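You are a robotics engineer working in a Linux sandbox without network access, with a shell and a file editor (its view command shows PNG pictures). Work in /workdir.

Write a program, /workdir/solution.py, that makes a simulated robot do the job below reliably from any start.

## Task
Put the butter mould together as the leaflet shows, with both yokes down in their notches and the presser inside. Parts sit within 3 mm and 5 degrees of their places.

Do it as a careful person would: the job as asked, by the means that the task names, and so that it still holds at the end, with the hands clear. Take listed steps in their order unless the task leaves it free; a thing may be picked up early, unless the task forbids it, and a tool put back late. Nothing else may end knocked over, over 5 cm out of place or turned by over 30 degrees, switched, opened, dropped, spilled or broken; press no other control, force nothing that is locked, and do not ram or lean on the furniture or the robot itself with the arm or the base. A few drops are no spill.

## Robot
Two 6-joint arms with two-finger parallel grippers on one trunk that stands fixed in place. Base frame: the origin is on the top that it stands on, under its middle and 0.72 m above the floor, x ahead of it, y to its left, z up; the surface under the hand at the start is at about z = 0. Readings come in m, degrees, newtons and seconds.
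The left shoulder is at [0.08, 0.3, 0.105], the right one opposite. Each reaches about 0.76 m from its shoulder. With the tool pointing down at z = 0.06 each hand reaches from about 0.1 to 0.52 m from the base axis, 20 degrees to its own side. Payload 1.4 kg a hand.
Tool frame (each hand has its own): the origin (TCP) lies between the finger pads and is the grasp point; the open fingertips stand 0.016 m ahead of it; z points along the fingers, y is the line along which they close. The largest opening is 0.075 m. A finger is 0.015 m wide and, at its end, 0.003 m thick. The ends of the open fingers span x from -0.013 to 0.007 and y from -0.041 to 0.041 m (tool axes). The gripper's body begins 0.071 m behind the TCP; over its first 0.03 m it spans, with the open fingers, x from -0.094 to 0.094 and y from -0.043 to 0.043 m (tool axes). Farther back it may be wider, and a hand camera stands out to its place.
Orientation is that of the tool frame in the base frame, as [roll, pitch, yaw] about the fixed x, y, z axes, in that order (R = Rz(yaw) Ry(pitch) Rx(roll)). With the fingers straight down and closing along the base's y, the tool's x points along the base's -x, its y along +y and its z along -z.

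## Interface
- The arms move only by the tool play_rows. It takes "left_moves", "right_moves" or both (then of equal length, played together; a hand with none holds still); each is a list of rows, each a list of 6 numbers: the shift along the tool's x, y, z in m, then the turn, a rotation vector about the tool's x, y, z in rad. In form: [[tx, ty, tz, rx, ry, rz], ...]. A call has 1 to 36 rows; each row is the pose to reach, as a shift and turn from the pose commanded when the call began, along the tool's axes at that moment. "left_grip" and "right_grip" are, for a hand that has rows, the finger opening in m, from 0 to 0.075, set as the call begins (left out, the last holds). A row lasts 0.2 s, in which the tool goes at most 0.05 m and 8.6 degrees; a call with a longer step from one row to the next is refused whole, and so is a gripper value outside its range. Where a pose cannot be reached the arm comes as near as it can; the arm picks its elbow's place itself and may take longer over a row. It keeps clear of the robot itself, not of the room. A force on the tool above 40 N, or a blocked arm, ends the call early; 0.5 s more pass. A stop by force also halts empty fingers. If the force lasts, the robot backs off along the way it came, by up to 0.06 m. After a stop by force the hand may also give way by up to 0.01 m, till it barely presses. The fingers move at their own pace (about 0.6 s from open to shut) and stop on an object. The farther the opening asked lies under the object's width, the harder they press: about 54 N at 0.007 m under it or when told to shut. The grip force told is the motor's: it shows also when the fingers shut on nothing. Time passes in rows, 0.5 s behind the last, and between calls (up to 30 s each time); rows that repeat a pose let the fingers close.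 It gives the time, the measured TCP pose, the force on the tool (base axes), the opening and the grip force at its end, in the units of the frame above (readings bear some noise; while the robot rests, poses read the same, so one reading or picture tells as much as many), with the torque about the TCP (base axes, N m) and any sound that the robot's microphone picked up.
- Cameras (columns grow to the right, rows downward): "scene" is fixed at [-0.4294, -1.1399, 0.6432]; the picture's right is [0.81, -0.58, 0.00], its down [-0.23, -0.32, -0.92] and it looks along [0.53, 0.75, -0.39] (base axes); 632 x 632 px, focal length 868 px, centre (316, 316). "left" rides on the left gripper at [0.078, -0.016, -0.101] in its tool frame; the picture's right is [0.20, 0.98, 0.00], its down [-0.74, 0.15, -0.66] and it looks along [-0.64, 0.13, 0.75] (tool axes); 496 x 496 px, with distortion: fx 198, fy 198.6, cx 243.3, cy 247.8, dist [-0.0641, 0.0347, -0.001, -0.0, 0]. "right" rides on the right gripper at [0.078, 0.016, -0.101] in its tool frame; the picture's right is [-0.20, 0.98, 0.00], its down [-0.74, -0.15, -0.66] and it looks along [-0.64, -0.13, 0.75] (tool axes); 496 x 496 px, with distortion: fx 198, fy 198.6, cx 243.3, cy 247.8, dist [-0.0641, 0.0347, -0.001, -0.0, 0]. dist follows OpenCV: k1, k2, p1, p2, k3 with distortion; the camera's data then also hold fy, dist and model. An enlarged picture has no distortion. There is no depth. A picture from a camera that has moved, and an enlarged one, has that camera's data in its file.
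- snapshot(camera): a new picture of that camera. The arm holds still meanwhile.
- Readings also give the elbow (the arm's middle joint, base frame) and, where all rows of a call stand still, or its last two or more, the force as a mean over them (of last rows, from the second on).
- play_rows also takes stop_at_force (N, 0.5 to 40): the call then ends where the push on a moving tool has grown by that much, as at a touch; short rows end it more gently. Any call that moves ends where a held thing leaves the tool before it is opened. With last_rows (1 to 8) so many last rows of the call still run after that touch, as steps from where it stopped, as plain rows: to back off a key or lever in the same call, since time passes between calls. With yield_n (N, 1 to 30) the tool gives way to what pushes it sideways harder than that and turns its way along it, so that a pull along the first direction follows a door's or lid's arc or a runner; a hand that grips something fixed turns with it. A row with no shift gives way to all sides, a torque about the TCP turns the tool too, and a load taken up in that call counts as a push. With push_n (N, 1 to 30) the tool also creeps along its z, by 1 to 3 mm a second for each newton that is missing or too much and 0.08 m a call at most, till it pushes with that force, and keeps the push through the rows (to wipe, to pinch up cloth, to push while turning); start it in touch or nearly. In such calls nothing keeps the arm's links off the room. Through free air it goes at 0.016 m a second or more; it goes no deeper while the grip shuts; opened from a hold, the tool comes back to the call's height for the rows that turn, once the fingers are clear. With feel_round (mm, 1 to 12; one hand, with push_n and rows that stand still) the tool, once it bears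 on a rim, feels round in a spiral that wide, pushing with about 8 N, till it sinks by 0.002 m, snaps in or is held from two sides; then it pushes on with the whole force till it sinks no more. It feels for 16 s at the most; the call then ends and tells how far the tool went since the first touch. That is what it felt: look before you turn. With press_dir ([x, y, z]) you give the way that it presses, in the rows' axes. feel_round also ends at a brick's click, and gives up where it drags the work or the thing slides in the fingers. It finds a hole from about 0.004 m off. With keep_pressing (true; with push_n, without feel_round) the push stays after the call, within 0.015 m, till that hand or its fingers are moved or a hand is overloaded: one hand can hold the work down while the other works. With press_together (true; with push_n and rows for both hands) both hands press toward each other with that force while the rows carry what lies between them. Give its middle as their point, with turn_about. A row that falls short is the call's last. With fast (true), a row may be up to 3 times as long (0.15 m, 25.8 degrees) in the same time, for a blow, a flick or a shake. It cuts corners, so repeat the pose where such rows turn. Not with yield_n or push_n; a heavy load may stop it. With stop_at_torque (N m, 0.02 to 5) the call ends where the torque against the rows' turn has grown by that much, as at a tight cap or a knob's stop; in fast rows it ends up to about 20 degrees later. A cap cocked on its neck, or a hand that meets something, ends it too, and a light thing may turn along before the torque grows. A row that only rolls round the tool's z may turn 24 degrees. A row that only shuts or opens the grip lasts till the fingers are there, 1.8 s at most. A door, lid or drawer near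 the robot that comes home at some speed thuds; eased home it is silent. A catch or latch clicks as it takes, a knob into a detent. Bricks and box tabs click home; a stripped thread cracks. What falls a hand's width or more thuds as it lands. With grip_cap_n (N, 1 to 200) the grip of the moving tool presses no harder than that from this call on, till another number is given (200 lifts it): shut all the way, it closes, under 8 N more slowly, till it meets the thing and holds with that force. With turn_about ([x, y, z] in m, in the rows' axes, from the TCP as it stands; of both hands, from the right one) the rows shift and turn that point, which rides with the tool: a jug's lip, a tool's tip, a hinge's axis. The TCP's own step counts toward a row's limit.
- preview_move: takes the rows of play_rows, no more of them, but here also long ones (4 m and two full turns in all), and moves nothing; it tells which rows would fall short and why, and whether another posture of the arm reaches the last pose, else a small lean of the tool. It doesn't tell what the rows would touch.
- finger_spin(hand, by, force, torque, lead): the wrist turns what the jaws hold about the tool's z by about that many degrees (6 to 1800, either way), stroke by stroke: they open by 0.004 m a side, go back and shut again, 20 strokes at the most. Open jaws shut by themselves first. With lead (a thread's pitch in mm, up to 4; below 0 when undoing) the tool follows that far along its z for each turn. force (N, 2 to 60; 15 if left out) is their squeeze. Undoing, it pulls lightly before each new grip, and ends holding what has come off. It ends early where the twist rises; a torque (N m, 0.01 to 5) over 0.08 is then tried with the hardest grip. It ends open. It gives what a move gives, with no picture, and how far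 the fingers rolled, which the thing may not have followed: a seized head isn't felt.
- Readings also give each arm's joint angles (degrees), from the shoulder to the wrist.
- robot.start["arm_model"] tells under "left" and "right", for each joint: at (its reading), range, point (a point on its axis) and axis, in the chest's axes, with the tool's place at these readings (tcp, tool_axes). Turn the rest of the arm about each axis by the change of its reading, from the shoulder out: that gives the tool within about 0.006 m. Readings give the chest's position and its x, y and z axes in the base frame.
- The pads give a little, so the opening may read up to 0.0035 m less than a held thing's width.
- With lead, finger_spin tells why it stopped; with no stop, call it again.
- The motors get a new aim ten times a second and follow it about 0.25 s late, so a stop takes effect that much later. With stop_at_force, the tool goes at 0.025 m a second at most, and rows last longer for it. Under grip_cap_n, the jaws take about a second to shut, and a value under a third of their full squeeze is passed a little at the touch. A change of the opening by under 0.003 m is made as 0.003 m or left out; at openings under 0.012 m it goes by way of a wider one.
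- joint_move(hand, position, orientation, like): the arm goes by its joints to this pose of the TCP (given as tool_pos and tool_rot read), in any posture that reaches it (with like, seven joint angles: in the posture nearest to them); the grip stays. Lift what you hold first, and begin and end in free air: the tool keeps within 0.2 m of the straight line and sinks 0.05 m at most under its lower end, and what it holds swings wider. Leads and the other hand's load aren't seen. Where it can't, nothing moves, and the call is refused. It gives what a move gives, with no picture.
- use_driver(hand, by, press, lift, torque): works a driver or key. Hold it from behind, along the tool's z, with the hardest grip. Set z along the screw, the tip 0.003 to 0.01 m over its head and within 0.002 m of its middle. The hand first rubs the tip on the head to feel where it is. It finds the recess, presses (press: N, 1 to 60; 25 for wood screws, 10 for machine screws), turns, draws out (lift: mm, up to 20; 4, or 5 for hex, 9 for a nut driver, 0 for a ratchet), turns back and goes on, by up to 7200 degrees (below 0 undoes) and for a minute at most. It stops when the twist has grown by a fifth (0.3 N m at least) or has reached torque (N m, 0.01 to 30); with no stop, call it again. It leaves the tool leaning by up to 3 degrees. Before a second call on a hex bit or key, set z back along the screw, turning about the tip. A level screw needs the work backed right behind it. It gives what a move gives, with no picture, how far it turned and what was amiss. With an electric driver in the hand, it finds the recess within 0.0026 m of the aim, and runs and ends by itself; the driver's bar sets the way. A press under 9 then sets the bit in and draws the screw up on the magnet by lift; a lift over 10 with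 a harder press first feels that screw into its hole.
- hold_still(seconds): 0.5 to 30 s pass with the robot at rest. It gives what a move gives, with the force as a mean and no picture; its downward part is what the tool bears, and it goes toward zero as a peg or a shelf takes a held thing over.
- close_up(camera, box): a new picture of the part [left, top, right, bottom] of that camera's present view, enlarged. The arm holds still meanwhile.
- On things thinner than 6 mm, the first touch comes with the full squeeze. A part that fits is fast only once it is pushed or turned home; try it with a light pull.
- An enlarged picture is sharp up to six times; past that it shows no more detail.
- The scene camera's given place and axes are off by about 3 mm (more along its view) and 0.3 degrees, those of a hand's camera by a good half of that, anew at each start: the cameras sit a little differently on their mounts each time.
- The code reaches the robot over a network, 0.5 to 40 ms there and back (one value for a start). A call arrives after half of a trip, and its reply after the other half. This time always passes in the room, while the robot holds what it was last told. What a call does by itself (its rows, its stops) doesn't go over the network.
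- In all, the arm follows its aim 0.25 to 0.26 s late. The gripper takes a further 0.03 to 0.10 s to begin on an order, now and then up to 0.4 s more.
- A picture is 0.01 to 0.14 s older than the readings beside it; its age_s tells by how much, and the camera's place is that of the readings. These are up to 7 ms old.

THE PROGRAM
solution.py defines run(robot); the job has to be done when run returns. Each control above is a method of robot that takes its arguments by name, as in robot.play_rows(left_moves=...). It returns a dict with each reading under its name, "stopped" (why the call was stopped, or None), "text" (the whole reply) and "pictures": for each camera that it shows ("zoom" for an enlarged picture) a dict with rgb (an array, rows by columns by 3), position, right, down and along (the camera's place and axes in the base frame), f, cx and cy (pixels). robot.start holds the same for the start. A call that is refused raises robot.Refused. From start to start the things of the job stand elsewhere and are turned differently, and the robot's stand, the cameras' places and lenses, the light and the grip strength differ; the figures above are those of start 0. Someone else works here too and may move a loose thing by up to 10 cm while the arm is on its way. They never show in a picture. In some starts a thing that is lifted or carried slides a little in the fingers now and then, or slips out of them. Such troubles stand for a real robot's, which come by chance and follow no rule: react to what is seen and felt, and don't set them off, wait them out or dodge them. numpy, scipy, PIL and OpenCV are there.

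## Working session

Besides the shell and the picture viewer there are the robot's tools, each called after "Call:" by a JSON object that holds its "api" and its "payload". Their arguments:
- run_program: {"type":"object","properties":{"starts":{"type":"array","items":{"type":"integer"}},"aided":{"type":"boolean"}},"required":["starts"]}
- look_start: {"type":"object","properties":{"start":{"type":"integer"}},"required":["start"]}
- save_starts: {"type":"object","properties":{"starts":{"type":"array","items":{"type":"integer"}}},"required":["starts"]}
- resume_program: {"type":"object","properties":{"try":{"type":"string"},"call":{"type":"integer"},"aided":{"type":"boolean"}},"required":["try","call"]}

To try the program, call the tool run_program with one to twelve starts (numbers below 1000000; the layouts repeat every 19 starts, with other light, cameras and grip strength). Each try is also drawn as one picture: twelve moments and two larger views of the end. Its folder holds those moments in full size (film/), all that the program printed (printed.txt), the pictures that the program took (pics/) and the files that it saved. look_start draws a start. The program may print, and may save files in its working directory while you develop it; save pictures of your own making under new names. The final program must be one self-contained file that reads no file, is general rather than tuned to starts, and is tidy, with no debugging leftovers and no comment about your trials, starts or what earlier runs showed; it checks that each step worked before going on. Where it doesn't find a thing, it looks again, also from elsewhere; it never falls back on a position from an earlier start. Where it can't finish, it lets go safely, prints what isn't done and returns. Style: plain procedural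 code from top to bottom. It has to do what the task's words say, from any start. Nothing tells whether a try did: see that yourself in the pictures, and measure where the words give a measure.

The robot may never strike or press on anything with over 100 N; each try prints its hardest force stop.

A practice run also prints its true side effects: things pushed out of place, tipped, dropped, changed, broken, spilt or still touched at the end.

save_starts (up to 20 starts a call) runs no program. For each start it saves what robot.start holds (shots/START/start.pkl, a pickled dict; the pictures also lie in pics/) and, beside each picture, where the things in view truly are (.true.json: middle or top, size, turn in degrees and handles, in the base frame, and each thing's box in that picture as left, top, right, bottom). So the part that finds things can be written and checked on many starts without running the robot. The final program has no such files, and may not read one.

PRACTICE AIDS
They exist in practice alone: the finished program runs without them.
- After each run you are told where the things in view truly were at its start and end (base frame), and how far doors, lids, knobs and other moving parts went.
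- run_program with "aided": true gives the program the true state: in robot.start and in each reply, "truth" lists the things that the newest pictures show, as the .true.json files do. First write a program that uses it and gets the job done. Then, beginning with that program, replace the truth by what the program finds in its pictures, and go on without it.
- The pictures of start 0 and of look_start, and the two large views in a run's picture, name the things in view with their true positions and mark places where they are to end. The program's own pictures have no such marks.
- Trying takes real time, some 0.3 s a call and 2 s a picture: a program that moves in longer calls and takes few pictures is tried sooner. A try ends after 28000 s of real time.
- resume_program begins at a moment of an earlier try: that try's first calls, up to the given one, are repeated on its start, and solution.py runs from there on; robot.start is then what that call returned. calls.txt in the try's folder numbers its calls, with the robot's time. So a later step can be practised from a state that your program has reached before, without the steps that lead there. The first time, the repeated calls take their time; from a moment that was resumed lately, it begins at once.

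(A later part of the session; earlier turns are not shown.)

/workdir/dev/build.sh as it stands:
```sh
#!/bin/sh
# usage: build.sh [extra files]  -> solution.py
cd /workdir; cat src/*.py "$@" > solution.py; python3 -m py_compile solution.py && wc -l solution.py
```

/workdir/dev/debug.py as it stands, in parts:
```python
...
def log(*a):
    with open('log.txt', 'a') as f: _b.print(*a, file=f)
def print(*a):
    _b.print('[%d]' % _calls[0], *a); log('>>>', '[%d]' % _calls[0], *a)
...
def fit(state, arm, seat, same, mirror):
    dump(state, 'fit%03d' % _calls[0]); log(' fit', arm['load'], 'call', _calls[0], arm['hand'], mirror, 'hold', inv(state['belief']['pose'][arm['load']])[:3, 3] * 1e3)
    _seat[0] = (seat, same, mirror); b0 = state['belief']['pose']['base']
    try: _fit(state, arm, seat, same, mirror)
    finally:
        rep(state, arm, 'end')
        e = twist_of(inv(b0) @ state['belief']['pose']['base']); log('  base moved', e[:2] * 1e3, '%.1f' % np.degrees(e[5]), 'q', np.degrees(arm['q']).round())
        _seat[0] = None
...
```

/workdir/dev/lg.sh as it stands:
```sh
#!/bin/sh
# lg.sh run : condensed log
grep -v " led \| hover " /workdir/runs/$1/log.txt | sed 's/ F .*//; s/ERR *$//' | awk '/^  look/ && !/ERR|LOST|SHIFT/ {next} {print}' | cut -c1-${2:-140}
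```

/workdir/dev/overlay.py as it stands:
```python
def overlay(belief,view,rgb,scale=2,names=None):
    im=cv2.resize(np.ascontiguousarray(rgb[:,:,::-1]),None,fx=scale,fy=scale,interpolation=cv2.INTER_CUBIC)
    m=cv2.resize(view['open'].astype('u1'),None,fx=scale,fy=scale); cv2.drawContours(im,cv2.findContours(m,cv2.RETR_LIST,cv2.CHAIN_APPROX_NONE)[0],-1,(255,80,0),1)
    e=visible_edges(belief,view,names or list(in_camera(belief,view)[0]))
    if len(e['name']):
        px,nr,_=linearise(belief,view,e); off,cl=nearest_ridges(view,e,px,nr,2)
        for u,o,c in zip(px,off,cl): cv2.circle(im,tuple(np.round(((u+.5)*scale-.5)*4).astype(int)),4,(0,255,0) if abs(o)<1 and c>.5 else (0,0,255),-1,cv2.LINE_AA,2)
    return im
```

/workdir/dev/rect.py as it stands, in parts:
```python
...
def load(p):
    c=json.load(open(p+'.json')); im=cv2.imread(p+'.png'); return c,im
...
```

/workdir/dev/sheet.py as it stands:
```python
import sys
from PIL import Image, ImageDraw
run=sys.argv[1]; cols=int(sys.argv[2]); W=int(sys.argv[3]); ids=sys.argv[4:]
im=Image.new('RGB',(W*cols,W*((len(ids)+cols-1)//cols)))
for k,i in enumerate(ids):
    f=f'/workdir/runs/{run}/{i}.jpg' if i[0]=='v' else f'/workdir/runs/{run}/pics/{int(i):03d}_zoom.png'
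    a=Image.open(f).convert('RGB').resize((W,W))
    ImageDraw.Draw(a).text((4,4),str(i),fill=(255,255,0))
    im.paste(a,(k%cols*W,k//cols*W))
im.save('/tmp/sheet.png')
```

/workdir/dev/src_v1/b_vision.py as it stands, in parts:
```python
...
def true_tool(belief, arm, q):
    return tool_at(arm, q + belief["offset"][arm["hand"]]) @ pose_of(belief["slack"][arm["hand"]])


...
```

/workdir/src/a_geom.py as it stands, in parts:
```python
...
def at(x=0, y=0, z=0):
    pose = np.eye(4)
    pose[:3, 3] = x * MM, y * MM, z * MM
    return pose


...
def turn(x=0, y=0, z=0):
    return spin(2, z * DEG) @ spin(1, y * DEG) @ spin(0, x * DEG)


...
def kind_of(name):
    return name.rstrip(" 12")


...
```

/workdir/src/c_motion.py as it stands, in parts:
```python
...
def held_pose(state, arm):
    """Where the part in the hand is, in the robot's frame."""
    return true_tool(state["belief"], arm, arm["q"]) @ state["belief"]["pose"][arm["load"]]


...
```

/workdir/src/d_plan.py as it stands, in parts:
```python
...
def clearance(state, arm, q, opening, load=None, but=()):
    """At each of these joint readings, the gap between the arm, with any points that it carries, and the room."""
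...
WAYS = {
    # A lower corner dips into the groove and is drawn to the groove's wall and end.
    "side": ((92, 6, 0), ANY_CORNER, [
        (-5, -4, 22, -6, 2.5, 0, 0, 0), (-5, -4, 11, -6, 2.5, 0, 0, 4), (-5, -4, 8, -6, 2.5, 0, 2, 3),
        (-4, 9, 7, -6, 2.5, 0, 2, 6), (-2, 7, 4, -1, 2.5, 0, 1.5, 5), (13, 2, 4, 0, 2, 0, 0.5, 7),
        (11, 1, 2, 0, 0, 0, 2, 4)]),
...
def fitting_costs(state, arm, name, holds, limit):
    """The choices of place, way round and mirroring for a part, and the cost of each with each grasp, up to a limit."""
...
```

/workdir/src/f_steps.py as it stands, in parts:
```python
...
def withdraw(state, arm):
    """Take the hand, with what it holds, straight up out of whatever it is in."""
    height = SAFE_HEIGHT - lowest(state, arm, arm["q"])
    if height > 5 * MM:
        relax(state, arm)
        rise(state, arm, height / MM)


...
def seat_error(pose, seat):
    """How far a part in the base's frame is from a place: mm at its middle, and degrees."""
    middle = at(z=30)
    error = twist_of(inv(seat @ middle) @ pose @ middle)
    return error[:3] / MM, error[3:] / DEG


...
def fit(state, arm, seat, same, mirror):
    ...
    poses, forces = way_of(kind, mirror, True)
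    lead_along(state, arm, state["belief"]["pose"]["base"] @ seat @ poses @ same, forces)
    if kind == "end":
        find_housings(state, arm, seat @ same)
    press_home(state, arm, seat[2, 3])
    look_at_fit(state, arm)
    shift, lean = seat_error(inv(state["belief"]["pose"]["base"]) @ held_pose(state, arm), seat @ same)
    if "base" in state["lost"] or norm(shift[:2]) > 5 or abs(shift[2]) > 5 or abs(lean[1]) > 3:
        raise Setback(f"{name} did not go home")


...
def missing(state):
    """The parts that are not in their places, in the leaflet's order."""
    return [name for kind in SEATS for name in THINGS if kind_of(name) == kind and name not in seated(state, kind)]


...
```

Call:
{"api": "run_program", "payload": {"starts": [2001,2006,2002,2007], "aided": true}}

```text
start 2001: the program ran to its end; ended at 810 s after 454 calls; force stops 0; side effects: bm yoke1 is still touched; picture: runs/040_start2001/film.png
truly, at the start (base frame, m): carved mould base middle [0.396, -0.184, 0.011], turned -129.0 degrees; mould side middle [0.345, 0.068, 0.046], turned 0.0 degrees; mould end middle [0.325, -0.384, 0.046], turned -90.0 degrees; mould yoke middle [0.47, 0.238, 0.019], turned 111.0 degrees; mould side middle [0.345, 0.012, 0.046], turned 0.0 degrees; mould end middle [0.325, -0.436, 0.046], turned -90.0 degrees; mould yoke middle [0.346, 0.124, 0.019], turned 95.0 degrees; butter presser middle [0.349, -0.586, 0.05], turned 72.0 degrees; leaflet middle [0.648, -0.266, 0.133], turned -85.0 degrees; cream crock middle [0.685, 0.3, 0.075], turned -90.0 degrees
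truly, at the end (base frame, m): carved mould base middle [0.386, -0.189, 0.011], turned -130.0 degrees; mould side middle [0.414, -0.212, 0.05], turned -130.0 degrees; mould end middle [0.348, -0.235, 0.05], turned -130.0 degrees; mould yoke middle [0.47, 0.238, 0.019], turned 111.0 degrees; mould side middle [0.358, -0.166, 0.05], turned 50.0 degrees; mould end middle [0.425, -0.143, 0.05], turned -130.0 degrees; mould yoke middle [0.34, -0.245, 0.124], turned 50.0 degrees; butter presser middle [0.349, -0.586, 0.05], turned 72.0 degrees; leaflet middle [0.648, -0.266, 0.133], turned -85.0 degrees
[454] The mould is put together.

start 2006: the program ran to its end; ended at 809 s after 451 calls; force stops 0; side effects: bm yoke1 is still touched; picture: runs/040_start2006/film.png
truly, at the start (base frame, m): carved mould base middle [0.429, -0.135, 0.011], turned 175.0 degrees; mould side middle [0.345, 0.168, 0.046], turned 0.0 degrees; mould end middle [0.325, -0.284, 0.046], turned -90.0 degrees; mould yoke middle [0.359, 0.266, 0.019], turned 176.0 degrees; mould side middle [0.345, 0.112, 0.046], turned 0.0 degrees; mould end middle [0.325, -0.336, 0.046], turned -90.0 degrees; mould yoke middle [0.21, -0.036, 0.019], turned 84.0 degrees; butter presser middle [0.243, -0.546, 0.05], turned -10.0 degrees; cream crock middle [0.685, 0.4, 0.075], turned -90.0 degrees; leaflet middle [0.678, -0.115, 0.133], turned -93.0 degrees; butter crock middle [0.695, -0.56, 0.045], turned -90.0 degrees
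truly, at the end (base frame, m): carved mould base middle [0.431, -0.134, 0.011], turned 175.0 degrees; mould side middle [0.428, -0.17, 0.05], turned 174.0 degrees; mould end middle [0.49, -0.14, 0.05], turned -5.0 degrees; mould yoke middle [0.359, 0.266, 0.019], turned 176.0 degrees; mould side middle [0.434, -0.098, 0.05], turned -5.0 degrees; mould end middle [0.371, -0.129, 0.05], turned -5.0 degrees; mould yoke middle [0.352, -0.126, 0.125], turned 176.0 degrees; butter presser middle [0.243, -0.546, 0.05], turned -10.0 degrees; leaflet middle [0.678, -0.115, 0.133], turned -93.0 degrees
[451] The mould is put together.

start 2002: the program ran to its end; ended at 914 s after 468 calls; force stops 0; side effects: bm yoke1 is still touched; picture: runs/040_start2002/film.png
truly, at the start (base frame, m): carved mould base middle [0.25, -0.216, 0.011], turned 164.0 degrees; mould side middle [0.295, 0.018, 0.046], turned 0.0 degrees; mould end middle [0.275, -0.434, 0.046], turned -90.0 degrees; mould yoke middle [0.346, 0.202, 0.019], turned -80.0 degrees; mould side middle [0.295, -0.038, 0.046], turned 0.0 degrees; mould end middle [0.275, -0.486, 0.046], turned -90.0 degrees; mould yoke middle [0.392, -0.097, 0.019], turned 74.0 degrees; butter presser middle [0.329, -0.575, 0.05], turned -160.0 degrees; cream crock middle [0.635, 0.25, 0.075], turned -90.0 degrees; leaflet middle [0.571, -0.348, 0.133], turned -88.0 degrees
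truly, at the end (base frame, m): carved mould base middle [0.25, -0.216, 0.011], turned 164.0 degrees; mould side middle [0.24, -0.25, 0.05], turned 164.0 degrees; mould end middle [0.308, -0.232, 0.05], turned -16.0 degrees; mould yoke middle [0.346, 0.202, 0.019], turned -80.0 degrees; mould side middle [0.26, -0.181, 0.05], turned -16.0 degrees; mould end middle [0.192, -0.199, 0.05], turned -16.0 degrees; mould yoke middle [0.326, -0.236, 0.123], turned 164.0 degrees; butter presser middle [0.329, -0.575, 0.05], turned -160.0 degrees; leaflet middle [0.571, -0.348, 0.133], turned -88.0 degrees
[103]   !! play_rows stopped in row 7 (right hand): the held thing left the tool; the commanded pose is now the measured one []
[104] Setback: end 2 has left the fingers
[147] Setback: end 2 is not between the fingers
[174] Setback: end 2 has been moved
[468] The mould is put together.

start 2007: the program ran to its end; ended at 804 s after 422 calls; force stops 0; side effects: bm yoke0 is still touched; picture: runs/040_start2007/film.png
truly, at the start (base frame, m): carved mould base middle [0.386, -0.007, 0.011], turned -29.0 degrees; mould side middle [0.345, 0.268, 0.046], turned 0.0 degrees; mould end middle [0.325, -0.184, 0.046], turned -90.0 degrees; mould yoke middle [0.138, 0.438, 0.019], turned 82.0 degrees; mould side middle [0.345, 0.212, 0.046], turned 0.0 degrees; mould end middle [0.325, -0.236, 0.046], turned -90.0 degrees; mould yoke middle [0.326, 0.374, 0.019], turned -25.0 degrees; butter presser middle [0.303, -0.376, 0.05], turned 55.0 degrees; butter crock middle [0.695, -0.46, 0.045], turned -90.0 degrees; cream crock middle [0.685, 0.5, 0.075], turned -90.0 degrees; leaflet middle [0.675, 0.05, 0.133], turned -95.0 degrees
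truly, at the end (base frame, m): carved mould base middle [0.383, -0.007, 0.011], turned -29.0 degrees; mould side middle [0.401, 0.024, 0.05], turned -29.0 degrees; mould end middle [0.435, -0.037, 0.05], turned -29.0 degrees; mould yoke middle [0.318, 0.028, 0.124], turned 151.0 degrees; mould side middle [0.366, -0.038, 0.05], turned 151.0 degrees; mould end middle [0.33, 0.022, 0.05], turned -29.0 degrees; mould yoke middle [0.326, 0.374, 0.019], turned -25.0 degrees; butter presser middle [0.303, -0.376, 0.05], turned 55.0 degrees; leaflet middle [0.675, 0.05, 0.133], turned -95.0 degrees
[422] The mould is put together.
```

```bash
cd /workdir; for d in runs/040_*; do echo $d; grep -h TRIAL $d/log.txt | paste - - | sed 's/TRIAL //g; s/did not go home/MISS/g' | cut -c1-150; done
```

```text
runs/040_start2001
deep [-0.6  2.4 -5.  -0.2] base 0.5 ok	back [-0.6  2.4 -5.  -0.2] base 0.2 yoke 2 MISS
deep [-0.5  1.5 -2.8 -0.1] base 0.3 ok	back [-0.5  1.5 -2.8 -0.1] base 0.2 ok
deep [ 0.1 -0.5 -1.8  0.3] base 0.2 yoke 2 MISS	back [ 0.1 -0.5 -1.8  0.3] base 0.2 yoke 2 MISS
deep [-0.3  0.1  4.8  0.8] base 1.2 ok	back [-0.3  0.1  4.8  0.8] base 0.9 ok
deep [ 0.7 -1.7  1.8 -0.1] base 0.6 ok	back [ 0.7 -1.7  1.8 -0.1] base 2.5 ok
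deep [ 0.5 -2.2 -1.6 -0.9] base 0.1 yoke 2 MISS	back [ 0.5 -2.2 -1.6 -0.9] base 0.1 yoke 2 MISS
deep [-1.2 -2.   4.4  0.2] base 0.3 ok	back [-1.2 -2.   4.4  0.2] base 0.2 ok
deep [-0.6 -0.3  2.8  0. ] base 0.7 ok	back [-0.6 -0.3  2.8  0. ] base 0.2 ok
deep [ 0.1  1.8 -2.7 -1.1] base 0.1 ok	back [ 0.1  1.8 -2.7 -1.1] base 3.1 ok
deep [-1.1 -1.2 -1.9 -1.1] base 0.2 yoke 2 MISS	back [-1.1 -1.2 -1.9 -1.1] base 0.1 yoke 2 MISS
runs/040_start2002
deep [0.2 0.2 0.2 1.5] base 0.0 yoke 2 MISS	back [0.2 0.2 0.2 1.5] base 0.1 ok
deep [-0.5  1.2 -0.8  0.4] base 0.1 ok	back [-0.5  1.2 -0.8  0.4] base 0.1 ok
deep [-0.1  1.1  0.7  0.3] base 0.2 ok	back [-0.1  1.1  0.7  0.3] base 0.0 ok
deep [-0.4  0.5 -3.8  0.6] base 0.0 yoke 2 MISS	back [-0.4  0.5 -3.8  0.6] base 0.1 ok
deep [ 0.6  0.5  0.  -0.6] base 0.1 ok	back [ 0.6  0.5  0.  -0.6] base 0.1 ok
deep [-0.7 -1.5 -0.4 -1.2] base 0.1 yoke 2 MISS	back [-0.7 -1.5 -0.4 -1.2] base 0.1 yoke 2 MISS
deep [ 0.7 -1.1  1.2 -1.3] base 0.1 yoke 2 MISS	back [ 0.7 -1.1  1.2 -1.3] base 0.3 ok
deep [ 0.7  2.3 -2.3  0.1] base 0.1 ok	back [ 0.7  2.3 -2.3  0.1] base 0.1 ok
deep [-0.8  1.5 -1.6 -0.3] base 0.1 ok	back [-0.8  1.5 -1.6 -0.3] base 0.2 ok
deep [0.  0.5 1.6 0.2] base 0.1 ok	back [0.  0.5 1.6 0.2] base 0.1 ok
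runs/040_start2006
deep [-0.3  3.3 -3.4 -0.3] base 0.3 ok	back [-0.3  3.3 -3.4 -0.3] base 0.3 ok
deep [ 0.7  0.7  5.6 -0.3] base 0.3 ok	back [ 0.7  0.7  5.6 -0.3] base 0.5 ok
deep [ 0.3  0.8 -2.1  0.3] base 0.3 ok	back [ 0.3  0.8 -2.1  0.3] base 0.3 ok
deep [-0.9 -1.  -2.3 -0.6] base 0.3 ok	back [-0.9 -1.  -2.3 -0.6] base 0.2 yoke 1 MISS
deep [-1.8  1.9 -1.2 -0.6] base 0.1 ok	back [-1.8  1.9 -1.2 -0.6] base 1.6 ok
deep [ 1.2 -3.9  2.3 -0.4] base 0.1 yoke 1 MISS	back [ 1.2 -3.9  2.3 -0.4] base 0.1 yoke 1 MISS
deep [-0.1 -0.3  0.4 -0.6] base 0.3 yoke 1 MISS	back [-0.1 -0.3  0.4 -0.6] base 0.2 ok
deep [-0.5 -0.3 -0.2  0.2] base 0.1 ok	back [-0.5 -0.3 -0.2  0.2] base 0.1 ok
deep [ 0.2 -1.8  1.8  0.2] base 0.1 ok	back [ 0.2 -1.8  1.8  0.2] base 0.2 ok
deep [ 0.2 -0.5 -3.   0.7] base 0.2 ok	back [ 0.2 -0.5 -3.   0.7] base 0.1 ok
runs/040_start2007
deep [-0.3  1.1  0.8 -2.1] base 0.4 ok	back [-0.3  1.1  0.8 -2.1] base 0.3 ok
deep [-0.4 -1.9  0.8  0. ] base 1.1 ok	back [-0.4 -1.9  0.8  0. ] base 0.2 ok
deep [ 0.3  0.3 -0.8 -0.1] base 0.2 ok	back [ 0.3  0.3 -0.8 -0.1] base 0.1 ok
deep [-0.6  1.2 -1.4  1.9] base 0.4 ok	back [-0.6  1.2 -1.4  1.9] base 0.0 ok
deep [-0.5 -0.5  0.7 -0.8] base 0.0 ok	back [-0.5 -0.5  0.7 -0.8] base 0.0 ok
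deep [ 0.9 -1.3 -2.5 -0.8] base 0.1 yoke 2 MISS	back [ 0.9 -1.3 -2.5 -0.8] base 0.2 yoke 2 MISS
deep [ 0.   1.5 -1.1 -0.3] base 0.2 ok	back [ 0.   1.5 -1.1 -0.3] base 0.0 ok
deep [-0.3 -2.4  1.   0.3] base 0.1 ok	back [-0.3 -2.4  1.   0.3] base 0.1 ok
deep [-1.1  2.4 -3.2  0.7] base 0.1 ok	back [-1.1  2.4 -3.2  0.7] base 0.1 ok
deep [-0.8 -1.5 -1.4  0.4] base 0.1 yoke 2 MISS	back [-0.8 -1.5 -1.4  0.4] base 0.1 yoke 2 MISS
```

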